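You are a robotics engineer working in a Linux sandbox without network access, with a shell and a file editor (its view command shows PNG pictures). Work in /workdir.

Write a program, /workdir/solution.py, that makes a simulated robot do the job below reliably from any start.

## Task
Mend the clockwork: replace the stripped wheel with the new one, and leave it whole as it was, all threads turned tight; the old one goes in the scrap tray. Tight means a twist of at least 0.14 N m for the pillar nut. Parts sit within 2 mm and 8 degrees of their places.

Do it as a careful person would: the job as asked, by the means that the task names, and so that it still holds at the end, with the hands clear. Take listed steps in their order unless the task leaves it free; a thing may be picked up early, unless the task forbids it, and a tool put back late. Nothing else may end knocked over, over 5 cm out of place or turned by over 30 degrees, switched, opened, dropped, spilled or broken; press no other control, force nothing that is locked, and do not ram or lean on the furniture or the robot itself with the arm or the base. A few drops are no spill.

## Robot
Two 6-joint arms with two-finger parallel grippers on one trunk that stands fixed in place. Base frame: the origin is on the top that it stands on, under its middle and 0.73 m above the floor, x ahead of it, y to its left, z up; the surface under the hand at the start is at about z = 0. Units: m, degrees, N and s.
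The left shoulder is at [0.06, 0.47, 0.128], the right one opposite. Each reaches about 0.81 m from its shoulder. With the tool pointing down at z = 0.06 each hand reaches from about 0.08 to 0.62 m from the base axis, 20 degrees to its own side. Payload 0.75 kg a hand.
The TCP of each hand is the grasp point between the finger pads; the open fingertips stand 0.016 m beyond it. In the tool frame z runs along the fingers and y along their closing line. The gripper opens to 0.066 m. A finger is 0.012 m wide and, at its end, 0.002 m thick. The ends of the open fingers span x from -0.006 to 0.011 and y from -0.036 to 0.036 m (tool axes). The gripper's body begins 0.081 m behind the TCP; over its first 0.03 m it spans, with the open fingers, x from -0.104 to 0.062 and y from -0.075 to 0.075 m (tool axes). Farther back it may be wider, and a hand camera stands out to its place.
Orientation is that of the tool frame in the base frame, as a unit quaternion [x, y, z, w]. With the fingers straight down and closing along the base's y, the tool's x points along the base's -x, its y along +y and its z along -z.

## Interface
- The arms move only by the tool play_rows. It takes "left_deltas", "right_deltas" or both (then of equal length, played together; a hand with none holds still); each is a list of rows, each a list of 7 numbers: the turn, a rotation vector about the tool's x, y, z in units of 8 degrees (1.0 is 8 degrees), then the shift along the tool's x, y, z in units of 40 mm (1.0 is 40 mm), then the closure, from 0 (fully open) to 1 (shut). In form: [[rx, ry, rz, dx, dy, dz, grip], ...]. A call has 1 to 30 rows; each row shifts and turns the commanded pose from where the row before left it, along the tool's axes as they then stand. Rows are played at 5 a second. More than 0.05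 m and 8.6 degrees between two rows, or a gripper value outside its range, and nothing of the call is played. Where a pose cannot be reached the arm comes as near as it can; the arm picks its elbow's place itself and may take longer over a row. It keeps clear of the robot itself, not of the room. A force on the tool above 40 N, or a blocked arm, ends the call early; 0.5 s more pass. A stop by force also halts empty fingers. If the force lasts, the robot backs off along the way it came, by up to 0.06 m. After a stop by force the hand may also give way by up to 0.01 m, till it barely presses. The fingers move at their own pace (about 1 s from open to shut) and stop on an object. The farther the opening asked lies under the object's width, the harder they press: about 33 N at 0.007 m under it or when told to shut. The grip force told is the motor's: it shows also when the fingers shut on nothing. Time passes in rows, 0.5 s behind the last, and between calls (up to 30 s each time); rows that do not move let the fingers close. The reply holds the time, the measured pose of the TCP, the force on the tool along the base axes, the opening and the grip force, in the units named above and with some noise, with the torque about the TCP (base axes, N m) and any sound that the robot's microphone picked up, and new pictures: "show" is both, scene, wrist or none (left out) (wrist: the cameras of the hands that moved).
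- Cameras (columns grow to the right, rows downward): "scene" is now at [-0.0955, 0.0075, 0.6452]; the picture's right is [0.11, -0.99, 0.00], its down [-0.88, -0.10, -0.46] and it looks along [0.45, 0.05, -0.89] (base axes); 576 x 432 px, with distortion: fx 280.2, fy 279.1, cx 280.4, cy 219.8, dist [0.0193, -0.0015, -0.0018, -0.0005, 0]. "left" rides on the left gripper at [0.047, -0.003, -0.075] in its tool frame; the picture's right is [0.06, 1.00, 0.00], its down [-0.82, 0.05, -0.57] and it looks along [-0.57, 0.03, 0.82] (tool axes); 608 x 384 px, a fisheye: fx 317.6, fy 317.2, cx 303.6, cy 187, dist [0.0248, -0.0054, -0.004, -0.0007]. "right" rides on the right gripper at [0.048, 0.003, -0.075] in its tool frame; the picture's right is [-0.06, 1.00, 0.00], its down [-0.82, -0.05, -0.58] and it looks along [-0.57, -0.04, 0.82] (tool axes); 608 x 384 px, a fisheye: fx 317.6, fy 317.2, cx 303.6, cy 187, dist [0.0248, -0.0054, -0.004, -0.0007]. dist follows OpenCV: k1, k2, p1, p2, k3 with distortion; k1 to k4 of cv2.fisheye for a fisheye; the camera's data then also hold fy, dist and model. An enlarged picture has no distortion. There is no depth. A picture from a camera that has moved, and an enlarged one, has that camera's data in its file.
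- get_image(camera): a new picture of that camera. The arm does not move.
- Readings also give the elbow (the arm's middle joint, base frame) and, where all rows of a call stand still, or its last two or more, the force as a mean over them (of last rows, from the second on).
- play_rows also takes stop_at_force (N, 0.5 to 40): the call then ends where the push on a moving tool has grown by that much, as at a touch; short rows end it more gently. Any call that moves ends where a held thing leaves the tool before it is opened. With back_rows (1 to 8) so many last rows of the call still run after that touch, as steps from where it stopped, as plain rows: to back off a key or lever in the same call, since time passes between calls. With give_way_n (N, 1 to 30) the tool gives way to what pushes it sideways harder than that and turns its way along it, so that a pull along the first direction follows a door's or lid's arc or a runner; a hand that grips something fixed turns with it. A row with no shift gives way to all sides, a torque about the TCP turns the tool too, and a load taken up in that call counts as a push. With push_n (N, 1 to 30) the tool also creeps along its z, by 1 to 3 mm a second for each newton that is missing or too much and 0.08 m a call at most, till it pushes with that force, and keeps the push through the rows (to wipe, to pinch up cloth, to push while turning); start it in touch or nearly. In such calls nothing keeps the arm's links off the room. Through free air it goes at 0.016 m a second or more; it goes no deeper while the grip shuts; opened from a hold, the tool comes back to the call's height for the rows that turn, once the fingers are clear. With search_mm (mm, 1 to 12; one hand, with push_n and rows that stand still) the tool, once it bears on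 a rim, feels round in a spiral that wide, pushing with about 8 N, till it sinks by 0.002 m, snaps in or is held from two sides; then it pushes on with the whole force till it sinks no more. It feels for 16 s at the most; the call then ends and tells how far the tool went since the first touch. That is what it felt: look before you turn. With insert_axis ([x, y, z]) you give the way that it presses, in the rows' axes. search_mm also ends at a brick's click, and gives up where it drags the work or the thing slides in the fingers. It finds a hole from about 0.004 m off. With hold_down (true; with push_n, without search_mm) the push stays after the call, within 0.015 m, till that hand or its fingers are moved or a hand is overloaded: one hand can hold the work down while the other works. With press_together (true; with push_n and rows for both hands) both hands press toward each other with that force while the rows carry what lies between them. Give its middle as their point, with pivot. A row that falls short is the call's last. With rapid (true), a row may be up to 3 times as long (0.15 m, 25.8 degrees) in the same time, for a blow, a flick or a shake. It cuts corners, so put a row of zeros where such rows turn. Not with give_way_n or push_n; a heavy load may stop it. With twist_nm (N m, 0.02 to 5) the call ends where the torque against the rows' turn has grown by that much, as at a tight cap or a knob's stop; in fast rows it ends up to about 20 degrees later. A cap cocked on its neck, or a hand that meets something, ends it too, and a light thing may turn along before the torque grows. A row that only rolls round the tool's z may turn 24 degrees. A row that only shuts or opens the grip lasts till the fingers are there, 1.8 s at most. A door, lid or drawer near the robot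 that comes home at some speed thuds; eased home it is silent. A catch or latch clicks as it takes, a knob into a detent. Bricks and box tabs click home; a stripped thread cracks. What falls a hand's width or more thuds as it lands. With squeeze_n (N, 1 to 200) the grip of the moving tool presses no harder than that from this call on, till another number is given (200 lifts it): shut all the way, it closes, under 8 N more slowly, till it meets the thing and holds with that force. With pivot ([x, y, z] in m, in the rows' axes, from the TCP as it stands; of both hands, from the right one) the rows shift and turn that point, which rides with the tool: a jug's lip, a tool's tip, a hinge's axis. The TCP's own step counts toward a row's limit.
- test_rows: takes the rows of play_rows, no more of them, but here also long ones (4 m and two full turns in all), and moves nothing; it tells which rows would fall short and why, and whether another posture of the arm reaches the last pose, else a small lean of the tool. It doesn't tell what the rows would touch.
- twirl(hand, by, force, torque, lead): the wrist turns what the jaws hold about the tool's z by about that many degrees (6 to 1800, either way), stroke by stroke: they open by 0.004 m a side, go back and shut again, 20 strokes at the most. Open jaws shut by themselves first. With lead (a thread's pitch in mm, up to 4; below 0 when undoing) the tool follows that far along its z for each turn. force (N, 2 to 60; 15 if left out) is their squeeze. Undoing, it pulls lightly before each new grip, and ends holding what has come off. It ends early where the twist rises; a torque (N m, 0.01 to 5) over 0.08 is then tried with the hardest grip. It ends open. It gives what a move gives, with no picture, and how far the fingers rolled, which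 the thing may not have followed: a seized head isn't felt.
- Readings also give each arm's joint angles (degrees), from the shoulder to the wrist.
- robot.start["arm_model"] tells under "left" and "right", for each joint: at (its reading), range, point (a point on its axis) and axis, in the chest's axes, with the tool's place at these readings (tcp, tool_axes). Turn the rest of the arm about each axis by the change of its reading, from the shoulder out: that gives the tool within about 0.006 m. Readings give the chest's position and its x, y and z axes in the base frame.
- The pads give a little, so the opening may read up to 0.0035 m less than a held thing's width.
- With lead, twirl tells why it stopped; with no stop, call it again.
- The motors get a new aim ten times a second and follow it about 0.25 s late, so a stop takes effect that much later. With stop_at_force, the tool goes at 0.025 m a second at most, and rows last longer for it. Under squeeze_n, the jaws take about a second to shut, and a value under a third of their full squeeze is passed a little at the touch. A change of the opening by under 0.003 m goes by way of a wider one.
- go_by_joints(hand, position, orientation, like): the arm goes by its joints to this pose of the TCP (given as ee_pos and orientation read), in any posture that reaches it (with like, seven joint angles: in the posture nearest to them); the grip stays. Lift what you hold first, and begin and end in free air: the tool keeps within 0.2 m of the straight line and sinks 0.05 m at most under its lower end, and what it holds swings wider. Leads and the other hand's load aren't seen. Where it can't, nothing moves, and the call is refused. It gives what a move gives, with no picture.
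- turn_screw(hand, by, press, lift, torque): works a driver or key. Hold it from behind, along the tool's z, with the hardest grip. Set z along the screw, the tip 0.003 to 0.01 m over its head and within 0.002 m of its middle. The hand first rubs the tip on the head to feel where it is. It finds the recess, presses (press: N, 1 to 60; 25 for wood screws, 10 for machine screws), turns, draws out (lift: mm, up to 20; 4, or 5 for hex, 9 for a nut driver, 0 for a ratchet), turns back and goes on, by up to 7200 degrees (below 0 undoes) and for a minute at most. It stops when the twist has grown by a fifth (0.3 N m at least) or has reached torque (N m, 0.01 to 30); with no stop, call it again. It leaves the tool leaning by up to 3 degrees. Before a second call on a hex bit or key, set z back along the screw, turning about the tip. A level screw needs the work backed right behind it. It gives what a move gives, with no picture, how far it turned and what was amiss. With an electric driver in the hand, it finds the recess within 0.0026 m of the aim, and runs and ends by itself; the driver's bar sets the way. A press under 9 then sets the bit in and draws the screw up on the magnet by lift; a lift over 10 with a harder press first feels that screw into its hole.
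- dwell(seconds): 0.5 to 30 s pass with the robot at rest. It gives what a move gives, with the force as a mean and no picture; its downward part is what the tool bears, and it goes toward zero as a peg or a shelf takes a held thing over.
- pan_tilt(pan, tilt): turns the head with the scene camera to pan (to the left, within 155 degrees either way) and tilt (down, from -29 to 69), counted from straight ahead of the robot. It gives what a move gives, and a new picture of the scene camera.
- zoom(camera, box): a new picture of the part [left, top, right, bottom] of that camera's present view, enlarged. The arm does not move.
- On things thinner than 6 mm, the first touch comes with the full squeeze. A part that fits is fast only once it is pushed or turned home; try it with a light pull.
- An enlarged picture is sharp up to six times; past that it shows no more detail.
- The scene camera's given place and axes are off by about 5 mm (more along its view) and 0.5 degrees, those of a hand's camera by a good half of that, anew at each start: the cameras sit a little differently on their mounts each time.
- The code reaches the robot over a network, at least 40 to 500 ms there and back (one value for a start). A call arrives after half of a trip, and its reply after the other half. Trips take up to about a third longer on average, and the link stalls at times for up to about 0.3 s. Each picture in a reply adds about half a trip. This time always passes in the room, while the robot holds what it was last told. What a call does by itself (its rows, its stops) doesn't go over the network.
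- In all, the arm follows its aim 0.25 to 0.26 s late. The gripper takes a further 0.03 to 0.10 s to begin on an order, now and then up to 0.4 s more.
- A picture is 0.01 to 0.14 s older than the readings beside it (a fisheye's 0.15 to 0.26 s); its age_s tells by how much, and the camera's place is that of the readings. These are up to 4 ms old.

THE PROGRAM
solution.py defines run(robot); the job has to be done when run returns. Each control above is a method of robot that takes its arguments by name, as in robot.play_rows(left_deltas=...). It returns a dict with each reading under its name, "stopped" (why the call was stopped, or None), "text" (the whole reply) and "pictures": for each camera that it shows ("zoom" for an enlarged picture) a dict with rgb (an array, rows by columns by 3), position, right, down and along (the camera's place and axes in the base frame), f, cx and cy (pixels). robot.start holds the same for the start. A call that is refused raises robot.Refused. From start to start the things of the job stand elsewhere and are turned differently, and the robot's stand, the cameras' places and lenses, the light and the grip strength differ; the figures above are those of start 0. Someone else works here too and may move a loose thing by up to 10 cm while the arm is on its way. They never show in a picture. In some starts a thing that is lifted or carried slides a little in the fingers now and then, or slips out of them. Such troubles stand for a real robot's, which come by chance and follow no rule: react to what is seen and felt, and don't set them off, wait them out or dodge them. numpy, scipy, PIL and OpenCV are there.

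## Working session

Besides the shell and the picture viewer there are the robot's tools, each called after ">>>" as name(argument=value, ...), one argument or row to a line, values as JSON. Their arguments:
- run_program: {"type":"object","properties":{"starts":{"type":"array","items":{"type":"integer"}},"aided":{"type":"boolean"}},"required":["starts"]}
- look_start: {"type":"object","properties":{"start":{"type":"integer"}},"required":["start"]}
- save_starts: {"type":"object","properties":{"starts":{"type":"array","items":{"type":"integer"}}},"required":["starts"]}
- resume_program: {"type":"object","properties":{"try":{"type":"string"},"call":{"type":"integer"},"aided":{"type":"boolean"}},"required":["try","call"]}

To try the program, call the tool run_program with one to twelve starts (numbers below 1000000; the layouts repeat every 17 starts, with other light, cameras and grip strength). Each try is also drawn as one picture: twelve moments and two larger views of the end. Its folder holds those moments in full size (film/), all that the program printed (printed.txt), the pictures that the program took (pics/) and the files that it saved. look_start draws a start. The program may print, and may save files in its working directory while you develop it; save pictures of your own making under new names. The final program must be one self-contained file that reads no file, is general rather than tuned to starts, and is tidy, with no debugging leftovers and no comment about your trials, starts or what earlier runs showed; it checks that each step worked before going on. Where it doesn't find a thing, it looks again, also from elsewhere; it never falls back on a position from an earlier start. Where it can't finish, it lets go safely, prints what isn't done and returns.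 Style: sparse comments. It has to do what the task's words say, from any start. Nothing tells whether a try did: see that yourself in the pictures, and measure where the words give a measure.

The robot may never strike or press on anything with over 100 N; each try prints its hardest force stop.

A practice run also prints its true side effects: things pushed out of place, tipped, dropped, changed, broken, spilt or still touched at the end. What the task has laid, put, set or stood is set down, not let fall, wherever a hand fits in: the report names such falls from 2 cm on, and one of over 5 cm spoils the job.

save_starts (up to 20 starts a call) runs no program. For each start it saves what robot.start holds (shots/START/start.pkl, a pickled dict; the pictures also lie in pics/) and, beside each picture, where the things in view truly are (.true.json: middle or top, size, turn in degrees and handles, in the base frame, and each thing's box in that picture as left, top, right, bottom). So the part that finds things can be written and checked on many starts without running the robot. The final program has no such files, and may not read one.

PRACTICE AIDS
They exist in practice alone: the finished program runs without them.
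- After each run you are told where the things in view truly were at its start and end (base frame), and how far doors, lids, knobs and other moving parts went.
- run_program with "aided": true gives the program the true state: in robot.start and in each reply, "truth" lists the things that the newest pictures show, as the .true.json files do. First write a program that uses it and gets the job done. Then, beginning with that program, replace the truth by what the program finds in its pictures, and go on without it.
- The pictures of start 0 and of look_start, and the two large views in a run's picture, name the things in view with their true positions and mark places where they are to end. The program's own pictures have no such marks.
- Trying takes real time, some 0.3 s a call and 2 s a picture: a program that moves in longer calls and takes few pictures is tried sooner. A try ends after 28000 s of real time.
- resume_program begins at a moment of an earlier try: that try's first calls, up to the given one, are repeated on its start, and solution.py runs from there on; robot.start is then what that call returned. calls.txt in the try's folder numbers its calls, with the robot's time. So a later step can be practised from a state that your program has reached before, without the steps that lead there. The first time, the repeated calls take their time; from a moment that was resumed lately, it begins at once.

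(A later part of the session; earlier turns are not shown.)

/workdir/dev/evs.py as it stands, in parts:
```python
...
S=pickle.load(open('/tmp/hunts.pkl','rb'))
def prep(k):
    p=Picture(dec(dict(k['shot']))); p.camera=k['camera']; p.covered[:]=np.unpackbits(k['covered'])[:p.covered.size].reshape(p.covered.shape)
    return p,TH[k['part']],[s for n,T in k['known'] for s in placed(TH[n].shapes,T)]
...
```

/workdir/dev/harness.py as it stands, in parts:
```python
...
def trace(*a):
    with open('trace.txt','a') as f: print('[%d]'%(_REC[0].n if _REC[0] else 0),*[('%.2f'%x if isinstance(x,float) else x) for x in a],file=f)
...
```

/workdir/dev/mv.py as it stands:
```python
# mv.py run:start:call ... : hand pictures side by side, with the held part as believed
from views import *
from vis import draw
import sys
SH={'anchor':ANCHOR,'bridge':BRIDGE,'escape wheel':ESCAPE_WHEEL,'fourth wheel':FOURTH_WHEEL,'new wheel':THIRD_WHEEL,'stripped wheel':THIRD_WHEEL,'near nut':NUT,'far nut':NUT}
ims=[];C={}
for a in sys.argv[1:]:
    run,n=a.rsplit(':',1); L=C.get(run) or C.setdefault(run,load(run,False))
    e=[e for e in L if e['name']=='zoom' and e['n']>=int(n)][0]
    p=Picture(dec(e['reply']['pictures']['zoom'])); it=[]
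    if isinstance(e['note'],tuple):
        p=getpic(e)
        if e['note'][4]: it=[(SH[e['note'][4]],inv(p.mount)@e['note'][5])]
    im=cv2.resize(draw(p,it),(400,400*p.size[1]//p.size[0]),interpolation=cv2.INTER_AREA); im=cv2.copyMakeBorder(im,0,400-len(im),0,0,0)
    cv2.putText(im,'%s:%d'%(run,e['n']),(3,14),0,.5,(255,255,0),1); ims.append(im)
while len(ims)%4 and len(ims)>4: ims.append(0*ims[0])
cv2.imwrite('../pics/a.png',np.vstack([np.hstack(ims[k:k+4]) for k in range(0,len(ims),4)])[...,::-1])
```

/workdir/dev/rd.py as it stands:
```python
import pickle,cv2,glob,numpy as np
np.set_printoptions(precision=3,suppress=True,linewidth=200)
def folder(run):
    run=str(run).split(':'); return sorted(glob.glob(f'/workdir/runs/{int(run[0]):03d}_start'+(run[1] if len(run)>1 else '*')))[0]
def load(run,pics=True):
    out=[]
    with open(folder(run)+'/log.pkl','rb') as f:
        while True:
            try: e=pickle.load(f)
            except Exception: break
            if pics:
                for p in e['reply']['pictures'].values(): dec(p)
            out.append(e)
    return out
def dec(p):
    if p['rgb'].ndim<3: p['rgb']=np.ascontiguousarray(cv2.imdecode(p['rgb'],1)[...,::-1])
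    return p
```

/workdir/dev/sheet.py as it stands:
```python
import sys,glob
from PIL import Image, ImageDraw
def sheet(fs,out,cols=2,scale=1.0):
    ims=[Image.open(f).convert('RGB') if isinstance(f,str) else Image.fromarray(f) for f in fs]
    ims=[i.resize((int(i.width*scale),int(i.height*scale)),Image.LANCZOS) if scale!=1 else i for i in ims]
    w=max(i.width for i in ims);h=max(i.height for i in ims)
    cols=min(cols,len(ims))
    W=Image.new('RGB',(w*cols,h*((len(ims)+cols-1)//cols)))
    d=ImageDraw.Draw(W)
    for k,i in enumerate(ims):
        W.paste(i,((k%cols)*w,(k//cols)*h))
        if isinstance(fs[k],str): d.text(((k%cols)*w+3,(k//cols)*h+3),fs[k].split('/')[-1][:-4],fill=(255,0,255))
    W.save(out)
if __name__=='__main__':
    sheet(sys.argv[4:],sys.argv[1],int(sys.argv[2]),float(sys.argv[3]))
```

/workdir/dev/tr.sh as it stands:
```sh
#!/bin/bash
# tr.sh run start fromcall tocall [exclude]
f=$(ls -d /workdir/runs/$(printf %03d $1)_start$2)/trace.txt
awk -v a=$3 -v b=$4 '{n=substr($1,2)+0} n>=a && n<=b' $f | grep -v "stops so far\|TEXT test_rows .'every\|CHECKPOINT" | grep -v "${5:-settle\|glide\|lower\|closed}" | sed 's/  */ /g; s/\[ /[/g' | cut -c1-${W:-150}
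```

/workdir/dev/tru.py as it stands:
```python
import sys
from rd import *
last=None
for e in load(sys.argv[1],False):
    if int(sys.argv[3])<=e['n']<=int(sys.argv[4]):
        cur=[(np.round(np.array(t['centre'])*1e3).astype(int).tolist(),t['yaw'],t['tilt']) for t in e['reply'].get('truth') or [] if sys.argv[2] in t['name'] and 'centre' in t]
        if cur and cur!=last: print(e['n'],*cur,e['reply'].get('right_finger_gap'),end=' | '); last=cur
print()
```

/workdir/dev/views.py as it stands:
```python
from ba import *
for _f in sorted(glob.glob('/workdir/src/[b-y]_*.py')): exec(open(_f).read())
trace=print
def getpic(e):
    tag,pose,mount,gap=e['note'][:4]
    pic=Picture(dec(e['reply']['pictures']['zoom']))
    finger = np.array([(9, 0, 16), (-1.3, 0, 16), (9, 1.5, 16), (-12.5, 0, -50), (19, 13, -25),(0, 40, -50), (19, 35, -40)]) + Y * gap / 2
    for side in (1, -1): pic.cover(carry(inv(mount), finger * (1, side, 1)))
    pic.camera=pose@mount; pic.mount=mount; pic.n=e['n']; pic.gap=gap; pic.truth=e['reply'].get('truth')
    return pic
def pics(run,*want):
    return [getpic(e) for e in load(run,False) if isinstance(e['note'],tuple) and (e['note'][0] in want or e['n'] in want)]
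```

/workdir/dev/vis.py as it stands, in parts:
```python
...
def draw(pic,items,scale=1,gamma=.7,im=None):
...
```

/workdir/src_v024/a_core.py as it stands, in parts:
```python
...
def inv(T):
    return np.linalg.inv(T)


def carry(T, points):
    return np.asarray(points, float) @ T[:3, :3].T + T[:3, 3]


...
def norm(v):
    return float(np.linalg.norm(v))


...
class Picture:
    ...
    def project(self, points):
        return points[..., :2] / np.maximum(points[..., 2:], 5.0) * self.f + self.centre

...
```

```bash
cd /workdir/dev && W=260 ./tr.sh 25 51 566 606 "settle\|closed\|TRUE\|oblong" | cut -c1-230 | head -40; grep -h "DROP.*nut" -A14 ../runs/02[12]_start*/trace.txt | grep " true " | awk '{print $NF}' | uniq | tr '\n' ' '
```

```text
[566] true [54. -352. 12.] 123
[566] hunt fourth wheel [255.25 -362.68 12. ] 0.18 [260. -390.07 1.07] 51.35 -68.18
[567] true [54. -352. 12.] 123
[567] hunt fourth wheel [193.46 -266.61 12. ] 0.29 [186.16 -249.01 4.01] 119.17 111.58
[568] true [54. -352. 12.] 123
[568] hunt fourth wheel [146.88 -294.15 12. ] 0.22 [150.64 -301.51 4.2 ] 122.95 -55.56
[569] true [54. -352. 12.] 123
[569] hunt fourth wheel [277.75 -213.03 12. ] 0.19 [293.62 -240.24 14.06] 123.00 173.17
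[570] true [54. -352. 12.] 123
[570] hunt fourth wheel [205.29 -187.28 12. ] 0.11 [207.25 -187. 12.56] 123.02 -32.03
[571] true [54. -352. 12.] 123
[571] hunt fourth wheel [52.02 -348.89 12. ] 0.69 [55.61 -357.55 1.17] 124.09 130.78
[571] === STEP 20 take fourth wheel
[572] easiest 0 [53.03 -347.98 108. ] 90.00 0.00 104.80
[574] glide [52.96 -345.19 110.96] 91.18 [-1.08 -1.23 0.6 -0.13 0.03 -1.38] [1. -1. 1. 1. -1. 1.]
[575] true [54. -352. 12.] 123
[575] hunt fourth wheel [53.03 -351.58 11.86] 0.73 [53.97 -352.44 10.51] 123.73 132.02
[576] TEXT test_rows ["right hand would fall short: row 4, 5, 6 (row 4: the arm would meet the robot's body; short by 0.004 m and 10.0 degrees; no clear posture reaches the last pose from here)"] None
[577] TEXT test_rows ["right hand would fall short: row 5, 6 (row 5: the arm would meet the robot's body; short by 0.037 m and 3.0 degrees; no clear posture reaches the last pose from here)"] None
[578] TEXT test_rows ["right hand would fall short: row 6, 7, 8 (row 6: the arm would meet the robot's body; short by 0.001 m and 6.0 degrees; no clear posture reaches the last pose from here)"] None
[579] TEXT test_rows ["right hand would fall short: row 5, 6 (row 5: the arm would meet the robot's body; short by 0.036 m and 0.0 degrees; no clear posture reaches the last pose from here)"] None
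[580] TEXT test_rows ["right hand would fall short: row 6, 7, 8 (row 6: the arm would meet the robot's body; short by 0.001 m and 4.0 degrees; no clear posture reaches the last pose from here)"] None
[581] TEXT test_rows ["right hand would fall short: row 7, 8 (row 7: the arm would meet the robot's body; short by 0.035 m and 2.0 degrees; no clear posture reaches the last pose from here)"] None
[582] TEXT test_rows ["right hand would fall short: row 7, 8 (row 7: the arm would meet the robot's body; short by 0.034 m and 0.0 degrees; no clear posture reaches the last pose from here)"] None
[583] TEXT test_rows ["right hand would fall short: row 5, 6, 7, 8 (row 5: the arm would meet the robot's body; short by 0.001 m and 5.0 degrees; no clear posture reaches the last pose from here)"] None
[584] TEXT test_rows ["right hand would fall short: row 5, 6 (row 5: the arm would meet the robot's body; short by 0.036 m and 2.0 degrees; no clear posture reaches the last pose from here)"] None
[585] TEXT test_rows ["right hand would fall short: row 4, 5, 6, 7, 8 (row 4: the arm would meet the robot's body; short by 0.001 m and 5.0 degrees; no clear posture reaches the last pose from here)"] None
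[586] TEXT test_rows ["right hand would fall short: row 4, 5, 6 (row 4: the arm would meet the robot's body; short by 0.002 m and 4.0 degrees; no clear posture reaches the last pose from here)"] None
[587] TEXT test_rows ["right hand would fall short: row 4, 5, 6, 7, 8 (row 4: the arm would meet the robot's body; short by 0.005 m and 24.0 degrees; no clear posture reaches the last pose from here)"] None
[588] TEXT test_rows ["right hand would fall short: row 6, 7, 8 (row 6: the arm would meet the robot's body; short by 0.001 m and 7.0 degrees; no clear posture reaches the last pose from here)"] None
[589] TEXT test_rows ["right hand would fall short: row 4, 5, 6 (row 4: the arm would meet the robot's body; short by 0.007 m and 19.0 degrees; no clear posture reaches the last pose from here)"] None
[590] TEXT test_rows ["right hand would fall short: row 4, 5, 6 (row 4: the arm would meet the robot's body; short by 0.003 m and 5.0 degrees; no clear posture reaches the last pose from here)"] None
[591] TEXT test_rows ["right hand would fall short: row 4, 5, 6, 7 (row 4: the arm would meet the robot's body; short by 0.004 m and 13.0 degrees; no clear posture reaches the last pose from here)"] None
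[592] TEXT test_rows ["right hand would fall short: row 4, 5, 6, 7, 8 (row 4: the arm would meet the robot's body; short by 0.008 m and 36.0 degrees; no clear posture reaches the last pose from here)"] None
[593] TEXT test_rows ["right hand would fall short: row 6, 7, 8 (row 6: the arm would meet the robot's body; short by 0.001 m and 8.0 degrees; no clear posture reaches the last pose from here)"] None
[594] glide [129.03 -290.16 317.9 ] 69.36 [-1.33 -0.76 -0.05 0.04 -0.17 -1.13] [-1. 1. -1. 1. 1. 1.]
[595] TEXT test_rows ['left hand would fall short: row 7, 8, 9, 10, 11, 12 (row 7: the arm is stretched; short by 0.063 m and 2.0 degrees; no clear posture reaches the last pose from here)'] None
[596] TEXT test_rows ['left hand would fall short: row 7, 8, 9, 10, 11, 12 (row 7: the arm is stretched; short by 0.06 m and 4.0 degrees; no clear posture reaches the last pose from here)'] None
[597] TEXT test_rows ['left hand would fall short: row 7, 8, 9, 10, 11, 12 (row 7: the arm is stretched; short by 0.063 m and 9.0 degrees; no clear posture reaches the last pose from here)'] None
[598] TEXT test_rows ['left hand would fall short: row 7, 8, 9, 10, 11, 12 (row 7: the arm is stretched; short by 0.054 m and 9.0 degrees; no clear posture reaches the last pose from here)'] None
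```

```bash
cd /workdir/dev && W=170 ./tr.sh 25 52 636 868 "settle\|lower\|TRUE\|oblong\| true " | head -70
```

```text
[636] === DROP escape wheel [161.38 -182.16 106.93] [-7.48 -92.79 106.93]
[638] TROUBLE dropped
[640] glide [131.21 -287.3 317.44] 70.14 [0.13 -1.13 -0.11 -0.12 -0.38 0.29] [-1. -1. -1. 1. 1. 1.]
[646] hunt escape wheel [167.44 -160.12 40. ] 0.45 [172.92 -218.77 31.02] 87.89 -170.89
[647] hunt escape wheel [290.84 -189.89 12. ] 0.18 [274.58 -172.04 4.49] 101.31 91.88
[648] hunt escape wheel [185.45 -301.58 12. ] 0.14 [195.36 -311.69 15.38] 56.63 -41.49
[649] hunt escape wheel [38.84 -95.61 12. ] 0.00 [26.05 -76.12 6.22] 60.00 -99.39
[650] hunt escape wheel [38.87 205.41 12. ] 0.33 [36.51 201.79 26.86] 112.35 -89.52
[653] hunt escape wheel [163.51 -159.51 40. ] 0.51 [167.57 -218.58 38.01] 118.94 -165.87
[654] hunt escape wheel [289.46 -189.78 12. ] 0.25 [284.31 -191.44 10.06] 60.00 -2.74
[655] hunt escape wheel [183.38 -300.8 12. ] 0.10 [181.46 -297. 10.1 ] 110.08 99.02
[656] hunt escape wheel [130.6 -37.68 40. ] 0.22 [134.36 -35.92 36.48] 54.55 -1.91
[657] hunt escape wheel [38.63 -96.09 12. ] 0.01 [26.01 -75.73 0.79] 120.00 82.03
[658] hunt escape wheel [377.65 -10.12 12. ] 0.30 [345.6 -8.17 10.07] 59.99 0.77
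[659] hunt escape wheel [89.95 -460.74 12. ] 0.27 [79.56 -464.55 7.12] 122.92 88.70
[660] hunt escape wheel [-59.57 -297.43 12. ] 0.26 [-52.69 -290.42 15.29] 94.54 179.65
[661] hunt escape wheel [333.74 60.24 12. ] 0.28 [337.45 64.74 12.12] 124.97 179.51
[662] hunt escape wheel [-84.75 -91.7 12. ] 0.10 [-82.95 -106.79 14.84] 7.44 -25.49
[663] hunt escape wheel [402.11 51.98 12. ] 0.33 [401.99 97.61 6.49] 119.68 165.22
[664] hunt escape wheel [-19.07 -466.79 12. ] 0.19 [-19.84 -472.45 5.74] 109.54 46.51
[664] === STEP 22 take escape wheel
[665] easiest 0 [179.48 -223.16 108. ] 90.00 0.00 104.80
[667] glide [178.31 -223.17 111.55] 90.48 [0.07 -0.03 0.41 -0.1 -0.7 -0.35] [-1. 1. 1. -1. -1. -1.]
[668] hunt escape wheel [179.48 -226.76 11.21] 0.49 [183.75 -220.95 -22.17] 119.42 -150.46
[669] easiest 6 [193.24 -215.58 -0.99] 209.54 0.00 10.81
[671] glide [193.71 -213.41 51.52] 209.65 [0.31 0.06 0.44 -0.2 -0.65 -0.01] [1. 1. 1. 1. -1. -1.]
[672] see escape wheel 0.32 [-11.16 -12.91 -0.46 7.11 4.84 4.02] [188.24 -224.99 -12.49] 118.65 108.30
[677] see escape wheel 0.14 [-3.32 -1.65 -0.31 -3.58 -1.85 -1.05] [184.92 -226.64 -12.81] 118.51 106.99
[677] TROUBLE the escape wheel is not where it should be
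[679] glide [131.42 -287.3 317.28] 69.41 [0.56 -0.85 -0.13 -0.1 -0.27 0.28] [1. -1. -1. -1. 1. 1.]
[685] hunt escape wheel [164.18 -157.52 40. ] 0.43 [163.82 -214.91 38.27] 133.34 -126.79
[686] hunt escape wheel [184.25 -302.33 12. ] 0.16 [195.96 -313.1 13.3 ] 56.79 -41.05
[687] hunt escape wheel [290.76 -189.39 12. ] 0.09 [291.44 -244.51 13.81] 70.50 -83.72
[688] hunt escape wheel [38.74 -95.43 12. ] 0.00 [31.75 -76. 8.79] 106.71 -167.66
[689] hunt escape wheel [119.83 4.91 12. ] 0.18 [125.67 5.67 5.15] 109.65 179.23
[690] hunt escape wheel [38.39 204.47 12. ] 0.33 [37.05 201.37 27.41] 120.46 -92.07
[693] hunt escape wheel [177.16 -227.56 12. ] 0.41 [183.5 -230.11 -6.62] 119.75 -144.09
[694] hunt escape wheel [183.53 -300.67 12. ] 0.10 [183.49 -297.84 8.25] 56.09 -90.52
[695] hunt escape wheel [159.68 -127.1 40. ] 0.27 [163.73 -75.34 27.34] 150.17 -110.96
[696] hunt escape wheel [289.52 -189.96 12. ] 0.21 [283.98 -178.65 8.97] 120.00 175.56
[697] hunt escape wheel [38.47 -95.88 12. ] 0.01 [28.83 -77.88 2.66] 166.16 -143.69
[698] hunt escape wheel [-59.03 -296.77 12. ] 0.24 [-52.67 -287.68 13.91] 94.57 179.87
[699] hunt escape wheel [87.74 -461.77 12. ] 0.26 [79.76 -464.31 7.75] 122.98 88.77
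[700] hunt escape wheel [-85.33 -93. 12. ] 0.09 [-81.61 -106.44 17.98] 17.14 151.32
[701] hunt escape wheel [-118.2 -345.09 12. ] 0.08 [-119.8 -337.29 9.25] 60.04 -80.79
[702] hunt escape wheel [376.78 -10.21 12. ] 0.32 [343.91 -8.35 11.27] 59.97 0.81
[703] hunt escape wheel [-117.8 -402.3 12. ] 0.12 [-122.37 -413.61 11.46] 59.67 -86.61
[704] hunt escape wheel [-71.76 18.75 12. ] 0.36 [-19.72 -35.29 35.45] 87.15 -87.08
[707] hunt escape wheel [160.24 -222.5 12. ] 0.43 [175.03 -225.57 11.81] 120.10 -131.87
[708] hunt escape wheel [215.33 -233.95 12. ] 0.05 [205.88 -241.59 5.04] 99.35 52.87
[709] hunt escape wheel [186.24 -301.76 12. ] 0.22 [202.82 -318.74 1.58] 123.76 140.39
[710] hunt escape wheel [167.23 -119.41 40. ] 0.29 [157.92 -72.67 48.15] 168.45 125.18
[711] hunt escape wheel [290.7 -189.76 12. ] 0.15 [278.83 -170.56 13.41] 72.44 -90.26
[712] hunt escape wheel [39.02 -95.38 12. ] 0.01 [30.46 -75.47 13.32] 105.39 -163.31
[713] hunt escape wheel [183.13 2.03 40. ] 0.12 [183.54 -11.23 35.36] 90.04 85.94
[714] hunt escape wheel [125.68 -445.94 12. ] 0.12 [122.8 -453.35 8.02] 75.66 -143.30
[715] hunt escape wheel [78.74 -465.22 12. ] 0.15 [92.67 -470.86 12.71] 128.30 88.97
[716] hunt escape wheel [-74.43 -362.6 12. ] 0.29 [-58.19 -256.52 47.8 ] 85.13 -0.33
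[717] hunt escape wheel [-61.55 -24.28 12. ] 0.36 [-2.5 29.28 53.92] 99.48 -177.10
[718] hunt escape wheel [372. -15.2 12. ] 0.26 [343.73 -4.93 5.72] 59.88 -2.08
[721] hunt escape wheel [165.08 -157.48 40. ] 0.44 [166.77 -219.31 27.78] 120.18 -139.18
[722] hunt escape wheel [184.13 -303.48 12. ] 0.17 [190.35 -308.83 22.69] 123.25 139.71
[723] hunt escape wheel [290.1 -190.32 12. ] 0.12 [275.92 -171.57 5.47] 102.60 91.28
[724] hunt escape wheel [131.52 -52.99 12. ] 0.13 [132.07 -52.59 11.67] 153.09 39.31
[725] hunt escape wheel [38.61 -95.46 12. ] 0.00 [29.56 -75.91 8.38] 60.00 -94.57
[726] hunt escape wheel [163.2 -412.86 12. ] 0.08 [163.98 -411.35 12.74] 86.13 -151.57
[727] hunt escape wheel [44.34 204.6 12. ] 0.29 [36.69 203.51 18.03] 97.56 -179.13
[727] === STEP 23 take escape wheel
[728] easiest 0 [170.74 -224.06 108. ] 160.00 0.00 104.80
[730] glide [169.82 -223.6 112.23] 160.74 [0.12 0.13 0.54 -0.09 -0.86 0.02] [-1. 1. 1. -1. -1. -1.]
```

```bash
cd /workdir/dev && W=170 ./tr.sh 25 52 731 858 "settle\|lower\|TRUE\|oblong\| true \|hunt escape wheel \[[-0-9. ]* \(12\|40\)\. *\]" | head -50; python3 mv.py 25:52:646 25:52:668 25:52:672 25:52:731 25:52:827 25:52:848 25:47:782 25:47:107
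```

```text
[731] hunt escape wheel [174.13 -225.29 11.1 ] 0.42 [176.06 -225.31 -4.93] 119.71 -134.62
[732] easiest 21 [188.74 -212.46 16.32] 45.38 0.00 13.12
[734] glide [189.39 -210.84 68.65] 45.42 [0.36 0.1 0.59 -0.13 -0.93 0.25] [1. 1. 1. 1. -1. -1.]
[735] see escape wheel 0.38 [5.12 0.26 -2.13 -2.73 -2.66 -6.05] [193.78 -212.28 3.18] 119.77 126.76
[740] see escape wheel 0.29 [-0.61 0.42 -6.42 -6.52 -7.24 -4.34] [193.16 -211.86 -3.24] 120.76 121.87
[744] TROUBLE something is in the way of the right hand
[746] glide [132.75 -287.82 316.57] 68.74 [0.93 -0.94 -0.06 -0.02 -0.44 0.18] [1. -1. -1. -1. 1. -1.]
[751] === STEP 24 take escape wheel
[752] easiest 0 [183.53 -222.69 108. ] 20.00 0.00 104.80
[754] glide [183.55 -221.31 112.08] 20.82 [0.48 0.01 0.7 -0.17 -0.94 0.55] [-1. 1. 1. 1. -1. 1.]
[755] hunt escape wheel [180.15 -223.92 -13.8 ] 0.43 [184.32 -224.31 -27.3 ] 120.40 -140.18
[756] easiest 23 [195.98 -214.59 -5.41] 39.82 12.00 4.00
[758] glide [187.21 -218.81 47.14] 40.22 [0.71 0.31 0.61 -0.5 -1.21 0.81] [-1. 1. 1. -1. -1. 1.]
[759] see escape wheel 0.57 [7.44 10.87 -3.73 3.97 8.2 5.8 ] [205.44 -202.04 -20.58] 116.73 97.15
[763] TROUBLE something is in the way of the right hand
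[765] glide [133.16 -288.42 316.09] 68.75 [1.28 -0.83 0. -0.26 -0.42 0.35] [1. 1. -1. 1. 1. -1.]
[770] === STEP 25 take escape wheel
[771] easiest 0 [188.78 -216.47 108. ] 220.00 0.00 104.80
[773] glide [188. -214.55 111.63] 220.75 [0.15 -0.03 0.74 -0.03 -1.04 0.16] [-1. 1. 1. -1. -1. -1.]
[774] hunt escape wheel [191.54 -214.16 -29.87] 0.30 [168.52 -231.83 -37.66] 15.30 -6.44
[774] TROUBLE the escape wheel is not where it should be
[776] glide [131.53 -288.3 317.59] 69.41 [0.8 -0.86 0.12 0.02 -0.51 0.59] [1. -1. -1. 1. 1. 1.]
[823] === STEP 26 take escape wheel
[824] easiest 0 [177.07 -226.09 108. ] -40.00 0.00 104.80
[826] glide [177.21 -224.07 111.12] -38.75 [0.26 -0.24 0.96 -0.1 -1.16 0.86] [-1. 1. 1. 1. -1. 1.]
[827] hunt escape wheel [174.31 -223.77 13.62] 0.36 [181.11 -226.52 1.76] 120.66 -135.69
[828] easiest 5 [187.82 -219.97 22.8 ] 224.31 6.00 23.29
[831] glide [183.41 -221.42 76.31] 224.18 [0.3 0.29 0.77 -0.27 -1.14 0.08] [-1. 1. 1. -1. -1. 1.]
[832] see escape wheel 0.40 [-3.43 -0.71 3.3 -3.56 -7.57 -6.23] [190.39 -214.82 15.59] 123.68 86.27
[835] see escape wheel 0.44 [0.8 1.07 4.6 -0.8 1.17 -0.55] [191.19 -213.76 20.19] 122.27 86.97
[845] closed escape wheel 3.20
[848] held escape wheel 0.30 [0.36 -0.05 0.07 0. 0.11 0.34] 0.43 [-2.31 -0.68 0.23 7.06 4.51 -4.17] 3.20
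[848] === STEP 27 put_away escape wheel
[849] easiest 2 [291.13 -312.85 19.18] 150.00 42.00 16.74
[850] TEXT play_rows ['the right forearm leant on something, up to 40 N', 'hardest press of base, trunk or arm so far: 40 N', 'stopped in row 19 (right hand): the arm was
[850] TROUBLE stopped in row 19 (right hand): the arm was blocked (forearm on something outside); the commanded pose is now the measured one
[851] TEXT play_rows ['the right forearm leant on something, up to 5 N', 'hardest press of base, trunk or arm so far: 40 N'] None
[852] TEXT play_rows ['hardest press of base, trunk or arm so far: 40 N'] None
[852] glide [129.68 -285.66 319.52] 70.08 [-0.4 0.09 -0.44 0.46 -0.13 -0.3 ] [1. 1. -1. -1. 1. 1.]
[853] TEXT pan_tilt ['hardest press of base, trunk or arm so far: 40 N'] None
[857] === STEP 28 put_away escape wheel
[858] easiest 2 [291.13 -312.85 19.18] 150.00 42.00 16.74
```

View /workdir/pics/a.png

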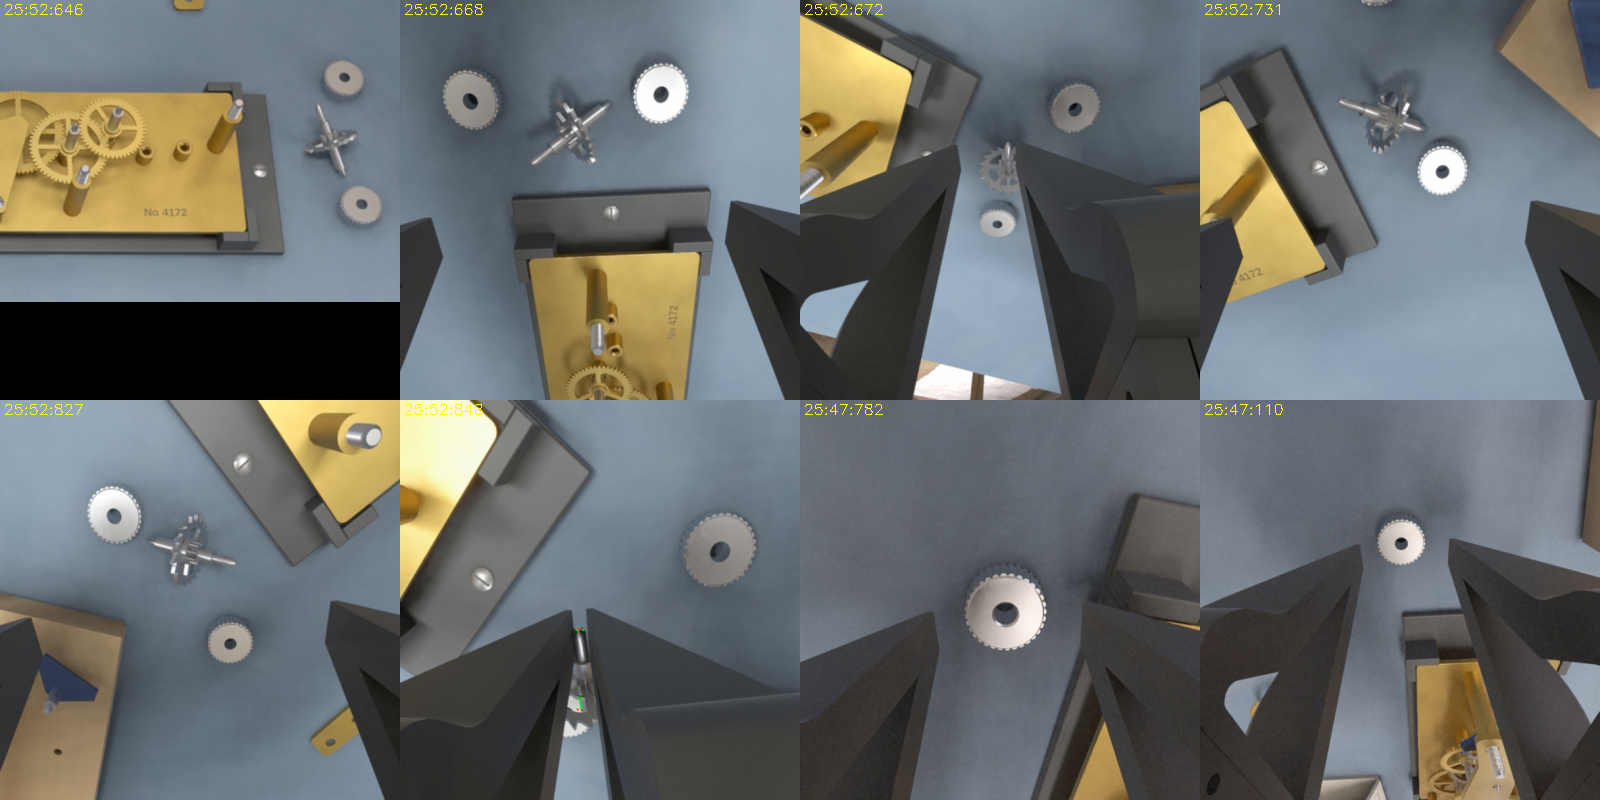

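```bash
cd /workdir/dev && cat > t30.py <<'EOF'
import glob,pickle,numpy as np
from rd import *
for d in sorted(glob.glob('/workdir/runs/0[12]*_start*')):
    if int(d.split('/')[-1][:3])<18: continue
    try: T=open(d+'/trace.txt').read().split('\n')
    except Exception: continue
    ev=[];step=''
    for l in T:
        if '=== STEP' in l: step=' '.join(l.split()[3:6])
        if '=== DROP' in l: ev.append((int(l.split()[0][1:-1]),l.split('DROP ')[1].split('[')[0].strip(),'forced'))
        elif 'TROUBLE' in l and 'left the' in l: ev.append((int(l.split()[0][1:-1]),step,'REAL'))
    ev=[e for e in ev if e[2]=='REAL' or 'nut' in e[1] or 'bridge' in e[1] or 'anchor' in e[1]]
    if not ev: continue
    r,s=d.split('/')[-1].split('_start'); L=load(r+':'+s,False)
    for n,name,kind in ev:
        key='nut' if ('nut' in name or 'far' in name or 'near' in name) else 'train' if 'bridge' in name else name.split()[-1]
        es=[e for e in L if e['n']>n+2 and e['name']=='pan_tilt']
        if not es: continue
        print(r,s,n,name,kind,[(np.round(np.array(t['centre'])*1e3).astype(int).tolist(),t['tilt']) for t in es[0]['reply'].get('truth') or [] if key in t['name'] and 'centre' in t])
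EOF
python3 t30.py
```

```text
020 0 710 0 put_back near REAL [([145, -37, 63], 0), ([213, -191, 5], 0)]
020 0 736 1 put_back near REAL [([145, -37, 63], 0), ([213, -191, 5], 0)]
021 31 607 19 put_back bridge REAL [([309, -281, 2], 0)]
021 36 1047 24 set_anchor anchor REAL [([181, -90, 43], 4)]
022 37 98 far nut forced [([145, 13, 63], 0), ([176, -84, 10], 0)]
022 37 230 near nut forced [([107, -23, 5], 180), ([176, -84, 10], 0)]
022 37 261 bridge forced [([145, -136, 19], 22)]
022 37 328 9 take far REAL [([107, -23, 5], 180), ([175, -86, 10], 0)]
022 37 416 anchor forced [([103, -4, 8], 81)]
022 38 86 far nut forced [([145, -87, 63], 0), ([158, -257, 23], 0)]
022 38 208 near nut forced [([144, -273, 23], 0), ([258, -212, 5], 0)]
022 38 278 bridge forced [([209, -116, 21], 33)]
022 38 422 anchor forced [([87, -93, 8], 80)]
022 39 87 far nut forced [([145, -37, 63], 0), ([167, -132, 15], 123)]
022 39 225 near nut forced [([146, -61, 24], 180), ([245, -182, 5], 180)]
022 39 314 bridge forced [([237, -52, 12], 163)]
022 39 479 anchor forced [([226, -157, 8], 90)]
022 45 173 far nut forced [([145, 63, 63], 0), ([72, 22, 5], 180)]
022 45 259 near nut forced [([159, 59, 63], 1), ([72, 22, 5], 180)]
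022 45 661 bridge forced [([119, -143, 20], 0)]
022 45 733 anchor forced [([148, -14, 27], 90)]
024 49 919 22 put_back near REAL [([217, -120, 5], 0), ([280, -189, 5], 0)]
024 54 102 1 put_away far REAL [([145, 13, 63], 0), ([261, -108, 5], 0)]
025 47 763 near nut forced [([239, -13, 5], 180), ([214, -86, 5], 0)]
025 47 2568 42 put_back near REAL [([145, 63, 63], 179), ([214, -86, 5], 0)]
025 52 251 anchor forced [([169, -134, 44], 20)]
```

```bash
cd /workdir/dev && W=190 ./tr.sh 25 47 2514 2765 "settle\|lower\|glide\|oblong\| true \|hunt\|TRUE [^p]\|held\|fix" | head -60; python3 tru.py 25:47 "pillar nut" 2540 2765 | cut -c1-1500
```

```text
[2514] see near nut 0.57 [-0.11 -1.28 0.33 0.33 -0.1 -2.89] [259.68 -50.67 -0.22] 0.07 78.45
[2514] === STEP 42 put_back near nut
[2515] easiest 69 [260.02 -47.11 18.78] 84.45 0.07 30.36
[2518] see near nut 0.58 [-0.14 -0.22 -0.08 0.25 0.02 0.11] [259.54 -50.88 -0.3 ] 0.31 78.57
[2523] see near nut 0.46 [0.22 0.04 0.08 0.03 -0.01 -0.02] [259.77 -50.84 -0.22] 0.34 78.55
[2527] closed near nut 17.60
[2533] easiest 0 [142.44 62.5 81.95] 89.54 0.47 78.25
[2550] inserted near nut 1.53
[2550] TRUE pillar nut [145. 62. 69.] [65. 74.] -113.00 179
[2550] TRUE pillar nut [214. -86. 5.] [0. 9.] -23.00 0
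[2554] stroke ends [-82, 246]
[2559] closed near nut 19.20
[2560] wound -328 19.20 0.08 1.30 63.29 [(-80.0, 0.058), (-23.0, 0.0)]
[2567] closed near nut 17.80
[2568] TRUE pillar nut [145. 63. 63.] [58. 68.] 122.00 179
[2568] TRUE pillar nut [214. -86. 5.] [0. 9.] -23.00 0
[2575] === STEP 43 put_back near nut
[2576] easiest 0 [142.47 63.15 81.57] 89.53 0.00 78.37
[2594] stroke ends [-82, 246]
[2605] closed near nut 17.80
[2606] wound -328 17.80 0.08 2.00 65.39 [(167.0, 0.058), (-23.0, 0.0)]
[2610] closed near nut 18.40
[2611] wound -328 17.80 0.09 5.50 63.79 [(-148.0, 0.058), (-23.0, 0.0)]
[2616] closed near nut 18.60
[2617] wound -328 17.80 0.05 3.70 63.37 [(-103.0, 0.058), (-23.0, 0.0)]
[2623] closed near nut 18.80
[2624] wound -328 17.80 0.11 5.50 63.77 [(-57.0, 0.058), (-23.0, 0.0)]
[2633] closed near nut 18.60
[2634] wound -328 17.80 0.07 0.50 61.45 [(-12.0, 0.058), (-23.0, 0.0)]
[2642] closed near nut 18.60
[2643] wound -127.00 17.80 0.04 -0.20 62.25 [(-126.0, 0.059), (-23.0, 0.0)]
[2644] wound -18.00 17.80 0.09 0.10 62.00 [(-144.0, 0.059), (-23.0, 0.0)]
[2645] wound -18.00 17.80 0.05 1.60 61.94 [(-162.0, 0.059), (-23.0, 0.0)]
[2646] wound -18.00 17.80 0.10 0.80 61.53 [(180.0, 0.059), (-23.0, 0.0)]
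[2647] wound -18.00 17.80 0.08 0.10 61.37 [(162.0, 0.059), (-23.0, 0.0)]
[2648] wound -18.00 17.80 0.09 5.20 61.15 [(144.0, 0.058), (-23.0, 0.0)]
[2649] wound -18.00 17.80 0.07 6.40 61.12 [(126.0, 0.058), (-23.0, 0.0)]
[2650] wound -18.00 17.80 0.09 5.90 60.82 [(108.0, 0.058), (-23.0, 0.0)]
[2651] wound -18.00 17.80 0.07 3.20 61.01 [(90.0, 0.058), (-23.0, 0.0)]
[2652] wound -18.00 17.80 0.11 5.00 60.86 [(71.0, 0.058), (-23.0, 0.0)]
[2653] wound -18.00 17.80 0.10 5.60 60.98 [(53.0, 0.058), (-23.0, 0.0)]
[2654] wound -18.00 17.80 0.09 4.30 61.10 [(35.0, 0.058), (-23.0, 0.0)]
[2663] closed near nut 17.80
[2664] wound -18 17.80 0.09 0.00 61.00 [(29.0, 0.059), (-23.0, 0.0)]
[2665] wound -18 17.80 0.09 -0.60 61.29 [(11.0, 0.059), (-23.0, 0.0)]
[2666] wound -18 17.80 0.07 0.70 62.09 [(-7.0, 0.059), (-23.0, 0.0)]
[2667] wound -18 17.80 0.11 0.10 61.79 [(-25.0, 0.059), (-23.0, 0.0)]
[2668] wound -18 17.80 0.07 0.90 62.09 [(-43.0, 0.06), (-23.0, 0.0)]
[2669] wound -18 17.80 0.08 -0.40 62.27 [(-61.0, 0.06), (-23.0, 0.0)]
[2670] wound -18 17.80 0.06 -0.10 62.26 [(-79.0, 0.06), (-23.0, 0.0)]
[2671] wound -18 17.80 0.06 0.30 62.33 [(-97.0, 0.06), (-23.0, 0.0)]
[2672] wound -18 17.80 0.05 0.30 62.33 [(-115.0, 0.06), (-23.0, 0.0)]
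[2673] wound -18 17.80 0.03 -0.90 62.21 [(-133.0, 0.06), (-23.0, 0.0)]
[2674] wound -18 17.80 0.06 0.60 62.34 [(-151.0, 0.06), (-23.0, 0.0)]
[2675] wound -18 17.80 0.08 2.60 61.38 [(-169.0, 0.059), (-23.0, 0.0)]
[2676] wound -18 17.80 0.06 5.20 60.96 [(172.0, 0.058), (-23.0, 0.0)]
[2677] wound -18 17.80 0.09 2.60 60.74 [(154.0, 0.058), (-23.0, 0.0)]
[2678] wound -18 17.80 0.10 6.30 60.54 [(136.0, 0.058), (-23.0, 0.0)]
[2679] wound -18 17.80 0.07 1.70 60.86 [(118.0, 0.058), (-23.0, 0.0)]
[2680] wound -18 17.80 0.09 1.70 60.67 [(100.0, 0.058), (-23.0, 0.0)]
2540 ([145, 62, 79], -114.0, 180) ([214, -86, 5], -23.0, 0) 0.0176 | 2541 ([144, 61, 80], -114.0, 180) ([214, -86, 5], -23.0, 0) 0.0176 | 2542 ([145, 60, 81], -114.0, 180) ([214, -86, 5], -23.0, 0) 0.0176 | 2543 ([144, 63, 82], -114.0, 180) ([214, -86, 5], -23.0, 0) 0.0176 | 2545 ([145, 62, 77], -113.0, 180) ([214, -86, 5], -23.0, 0) 0.0176 | 2546 ([145, 63, 77], -113.0, 179) ([214, -86, 5], -23.0, 0) 0.0176 | 2547 ([145, 62, 72], -113.0, 180) ([214, -86, 5], -23.0, 0) 0.0176 | 2548 ([144, 62, 71], -113.0, 179) ([214, -86, 5], -23.0, 0) 0.0176 | 2549 ([145, 62, 70], -113.0, 179) ([214, -86, 5], -23.0, 0) 0.0176 | 2550 ([145, 62, 69], -113.0, 179) ([214, -86, 5], -23.0, 0) 0.0176 | 2551 ([145, 62, 70], -113.0, 179) ([214, -86, 5], -23.0, 0) 0.0176 | 2552 ([145, 62, 63], -113.0, 179) ([214, -86, 5], -23.0, 0) 0.0316 | 2560 ([145, 63, 63], -80.0, 179) ([214, -86, 5], -23.0, 0) 0.0192 | 2567 ([144, 63, 63], -91.0, 179) ([214, -86, 5], -23.0, 0) 0.0178 | 2568 ([145, 63, 63], 122.0, 179) ([214, -86, 5], -23.0, 0) 0.0 | 2605 ([145, 62, 63], 134.0, 179) ([214, -86, 5], -23.0, 0) 0.0178 | 2606 ([145, 63, 63], 167.0, 180) ([214, -86, 5], -23.0, 0) 0.0178 | 2607 ([145, 63, 63], 167.0, 179) ([214, -86, 5], -23.0, 0) 0.0438 | 2610 ([144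, 63, 63], 170.0, 179) ([214, -86, 5], -23.0, 0) 0.0184 | 2611 ([145, 64, 63], -148.0, 180) ([214, -86, 5], -23.0, 0) 0.0178 | 2612 ([145, 64, 63], -148.0, 179) ([214, -86, 5], -23.0, 0) 0.0438 | 2617 ([145, 64, 63], -103.0, 180) ([214, -86, 5], -23.0, 0) 0
```

```bash
cd /workdir/dev && cat mkset.py evs.py views.py vis.py; ls -la /tmp/*.pkl 2>/dev/null
```

```text
# collects the hunts of assisted runs into /tmp/hunts.pkl
from views import *
import sys
S=[]
for run in sys.argv[1:]:
    L={e['n']:e for e in load(run,False)}; f=open(folder(run)+'/keep.pkl','rb'); seen=set()
    while True:
        try: k=pickle.load(f)
        except EOFError: break
        e=L[k['n']]; t=k['true']
        if t is None or not e['reply'].get('truth') or (isinstance(e['note'],tuple) and e['note'][4]): continue
        key=(k['part'],tuple(np.round(np.array(t['centre'])*300)),tuple(np.round(k['near']/15)),e['args']['camera'],round(heading(k['camera'][:3,0])/30))
        if key in seen: continue
        seen.add(key); S.append({**k,'run':run,'shot':e['reply']['pictures']['zoom'],'head':e['args']['camera']=='scene'})
pickle.dump(S,open('/tmp/hunts.pkl','wb')); print(len(S))
from views import *
from vis import draw
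import sys,multiprocessing as mp
cv2.setNumThreads(1)
class RB: start=load('22:38',False)[0]['reply']
J=Job(RB); TH={t.name:t for t in J.fixtures+J.parts}
S=pickle.load(open('/tmp/hunts.pkl','rb'))
def prep(k):
    p=Picture(dec(dict(k['shot']))); p.camera=k['camera']; p.covered[:]=np.unpackbits(k['covered'])[:p.covered.size].reshape(p.covered.shape)
    return p,TH[k['part']],[s for n,T in k['known'] for s in placed(TH[n].shapes,T)]
def judge(k,p,part,f):
    c=np.array(k['true']['centre'])*1e3; eye=p.camera[:3,3]; m=carry(f.pose,part.middle)
    fold=lambda a:min(a,180-a) if 'nut' in part.name else a
    return norm(np.cross(unit(m-eye),c-eye)),fold(tilt_of(f.pose))-fold(k['true']['tilt']),m[2]-c[2]
def one(i):
    k=S[i]; p,part,known=prep(k); fs=p.hunt(part,k["near"],k["reach"],known)
    there=p.shows(carry(inv(p.camera),[np.array(k['true']['centre'])*1e3]))[0]
    return there,[(f.score,*judge(k,p,part,f),f.pose) for f in fs]
def report(R,bonus,full=True):
    R=[(t,sorted([(r[0]*(bonus if k%2 else 1),*r[1:]) for k,r in enumerate(fs)],key=lambda r:-r[0])) for t,fs in R]
    for head in (True,False):
        bad=0
        for kind in ('nut','bridge','anchor','wheel'):
            I=[i for i,k in enumerate(S) if k['head']==head and kind in k['part']]
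            lim=22 if head else 16
            out=[]
            for i in I:
                if R[i][0]:
                    b=R[i][1][0]; good=[r for r in R[i][1] if r[1]<lim and abs(r[2])<9]
                    out.append('%.2f'%b[0] if good and good[0] is b else '#%d:%.2f(%s|%s)'%(i,b[0],'t%+d'%b[2] if b[1]<lim else 'far','%.2f'%good[0][0] if good else '-')); bad+=out[-1][0]=='#'
            if full: print(' ',kind,'false',sorted([round(R[i][1][0][0],2) for i in I if not R[i][0]])[-4:],'true',*out)
        print('HEAD' if head else 'HAND',bonus,'bad',bad)
if __name__=='__main__':
    if len(sys.argv)<2: pickle.dump(mp.Pool(2).map(one,range(len(S))),open('/tmp/res.pkl','wb'))
    R=pickle.load(open('/tmp/res.pkl','rb'))
    for b in (0,1,1.05,1.1,1.15,1.25): report(R,b,b==1.1)
from ba import *
for _f in sorted(glob.glob('/workdir/src/[b-y]_*.py')): exec(open(_f).read())
trace=print
def getpic(e):
    tag,pose,mount,gap=e['note'][:4]
    pic=Picture(dec(e['reply']['pictures']['zoom']))
    finger = np.array([(9, 0, 16), (-1.3, 0, 16), (9, 1.5, 16), (-12.5, 0, -50), (19, 13, -25),(0, 40, -50), (19, 35, -40)]) + Y * gap / 2
    for side in (1, -1): pic.cover(carry(inv(mount), finger * (1, side, 1)))
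    pic.camera=pose@mount; pic.mount=mount; pic.n=e['n']; pic.gap=gap; pic.truth=e['reply'].get('truth')
    return pic
def pics(run,*want):
    return [getpic(e) for e in load(run,False) if isinstance(e['note'],tuple) and (e['note'][0] in want or e['n'] in want)]
import sys; sys.path.insert(0,'/workdir/src')
from rd import *
from a_core import *
from sheet import sheet
def undist(p,f=330,size=(700,520)):
    K=np.array([[p['f'],0,p['cx']],[0,p['fy'],p['cy']],[0,0,1]]); N=np.array([[f,0,size[0]/2],[0,f,size[1]/2],[0,0,1]])
    m1,m2=cv2.fisheye.initUndistortRectifyMap(K,np.array(p['dist']),np.eye(3),N,size,cv2.CV_32FC1)
    return {**p,'rgb':cv2.remap(p['rgb'],m1,m2,cv2.INTER_CUBIC),'f':f,'cx':size[0]/2,'cy':size[1]/2}
def toolpose(r,h):
    T=shift(*np.array(r[h+'_ee_pos'])*1e3); T[:3,:3]=Rotation.from_quat(r[h+'_orientation']).as_matrix(); return T
def draw(pic,items,scale=1,gamma=.7,im=None):
    if im is None:
        im=(255*(pic.rgb/255)**gamma).clip(0,255).astype('uint8')
        im=cv2.resize(im,None,fx=scale,fy=scale,interpolation=cv2.INTER_CUBIC)
    for it in items:
        shapes,T=it[:2]
        rows,px,n=pic.outline(shapes,T)
        if not len(rows): continue
        o,s=pic.steps_near(px,n,rows[:,9],3); m=(s*np.exp(-.5*(o/1.2)**2)).max(1)
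        for (u,v),k in zip((px+.5)*scale-.5,m):
            cv2.circle(im,(int(u*16),int(v*16)),12,(it[2] if len(it)>2 else (0,255,0)) if k>.25 else (255,0,0),-1,cv2.LINE_AA,4)
    return im
def ortho(pic,T,z,xr,yr,s=8,grid=10,gamma=.7):
    # picture up = +x, right = -y
    xs=xr[1]-np.arange(int((xr[1]-xr[0])*s))/s; ys=yr[1]-np.arange(int((yr[1]-yr[0])*s))/s
    Yg,Xg=np.meshgrid(ys,xs); P=np.dstack([Xg,Yg,np.full_like(Xg,z)])
    im=(255*(pic.colours(pic.project(carry(T,P)))/255).clip(0,1)**gamma).astype('uint8')
    if grid:
        for x in np.arange(np.ceil(xr[0]/grid)*grid,xr[1],grid):
            cv2.putText(im,'%g'%x,(0,int((xr[1]-x)*s)+4),0,.4,(0,255,255),1)
            for y in np.arange(np.ceil(yr[0]/grid)*grid,yr[1],grid):
                cv2.drawMarker(im,(int(round((yr[1]-y)*s)),int(round((xr[1]-x)*s))),(0,255,255),0,5)
        for y in np.arange(np.ceil(yr[0]/grid)*grid,yr[1],grid): cv2.putText(im,'%g'%y,(int((yr[1]-y)*s)-10,10),0,.4,(0,255,255),1)
    return im
-rw-r--r-- 1 agent agent 24608439 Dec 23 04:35 /tmp/hunts.pkl
-rw-r--r-- 1 agent agent  2427253 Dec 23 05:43 /tmp/res.pkl
```

```bash
cd /workdir/dev && cp /tmp/hunts.pkl /tmp/hunts0.pkl && python3 mkset.py 25:47 25:51 25:52 25:53 && cat > t31.py <<'EOF'
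import pickle
A=pickle.load(open('/tmp/hunts0.pkl','rb')); B=pickle.load(open('/tmp/hunts.pkl','rb'))
import numpy as np
B=[k for k in B if not k['head'] or np.linalg.norm(k['near'][:2]-np.array(k['true']['centre'][:2])*1e3)<k['reach']+10]
print(len(A),len(B)); pickle.dump(A+B,open('/tmp/hunts.pkl','wb'))
EOF
python3 t31.py && cat > t32.py <<'EOF'
from evs import *
I=[i for i,k in enumerate(S) if not k['head'] and 'escape' in k['part']]
R=mp.Pool(2).map(one,I); ims=[]
for i,(there,fs) in zip(I,R):
    b=max(fs,key=lambda r:r[0]); k=S[i]; p,part,known=prep(k)
    print(i,k['run'],k['n'],k['true']['tilt'],np.round(b[:4],2))
    T=inv(p.camera)@b[4]; im=draw(p,[(part.shapes,T)],2); u,v=(2*p.project(carry(T,part.middle))).astype(int)
    im=np.pad(im,((200,200),(200,200),(0,0)))[v:v+400,u:u+400].copy(); cv2.putText(im,str(i),(3,14),0,.5,(255,255,0),1); ims.append(im)
while len(ims)%4: ims.append(0*ims[0])
cv2.imwrite('../pics/a.png',np.vstack([np.hstack(ims[k:k+4]) for k in range(0,len(ims),4)])[...,::-1])
EOF
python3 t32.py
```

```text
117
145 38
30 22:45 941 119 [ 0.62  3.58  1.19 -0.9 ]
32 22:45 990 60 [  0.44   3.28  59.84 -18.96]
83 22:38 571 105 [ 0.31  3.5  -1.1  -7.04]
84 22:38 592 105 [ 0.5   5.53 13.83 -0.88]
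86 22:38 648 99 [  0.35   2.95 -10.36   0.39]
88 22:38 693 60 [  0.53   4.15   0.23 -36.58]
132 22:39 699 120 [ 0.64  6.13  0.55 -2.23]
134 22:39 737 60 [ 0.45  5.82  0.5  -1.38]
147 25:47 327 60 [ 0.68  4.9  -0.52  0.46]
167 25:52 668 120 [  0.48   7.22  -0.51 -33.69]
172 25:52 731 120 [  0.4    6.33   0.71 -16.25]
173 25:52 755 120 [  0.4    5.35  -4.28 -34.24]
174 25:52 774 120 [  0.29   2.45  25.   -40.66]
177 25:52 827 120 [  0.37   3.81   0.49 -10.12]
```

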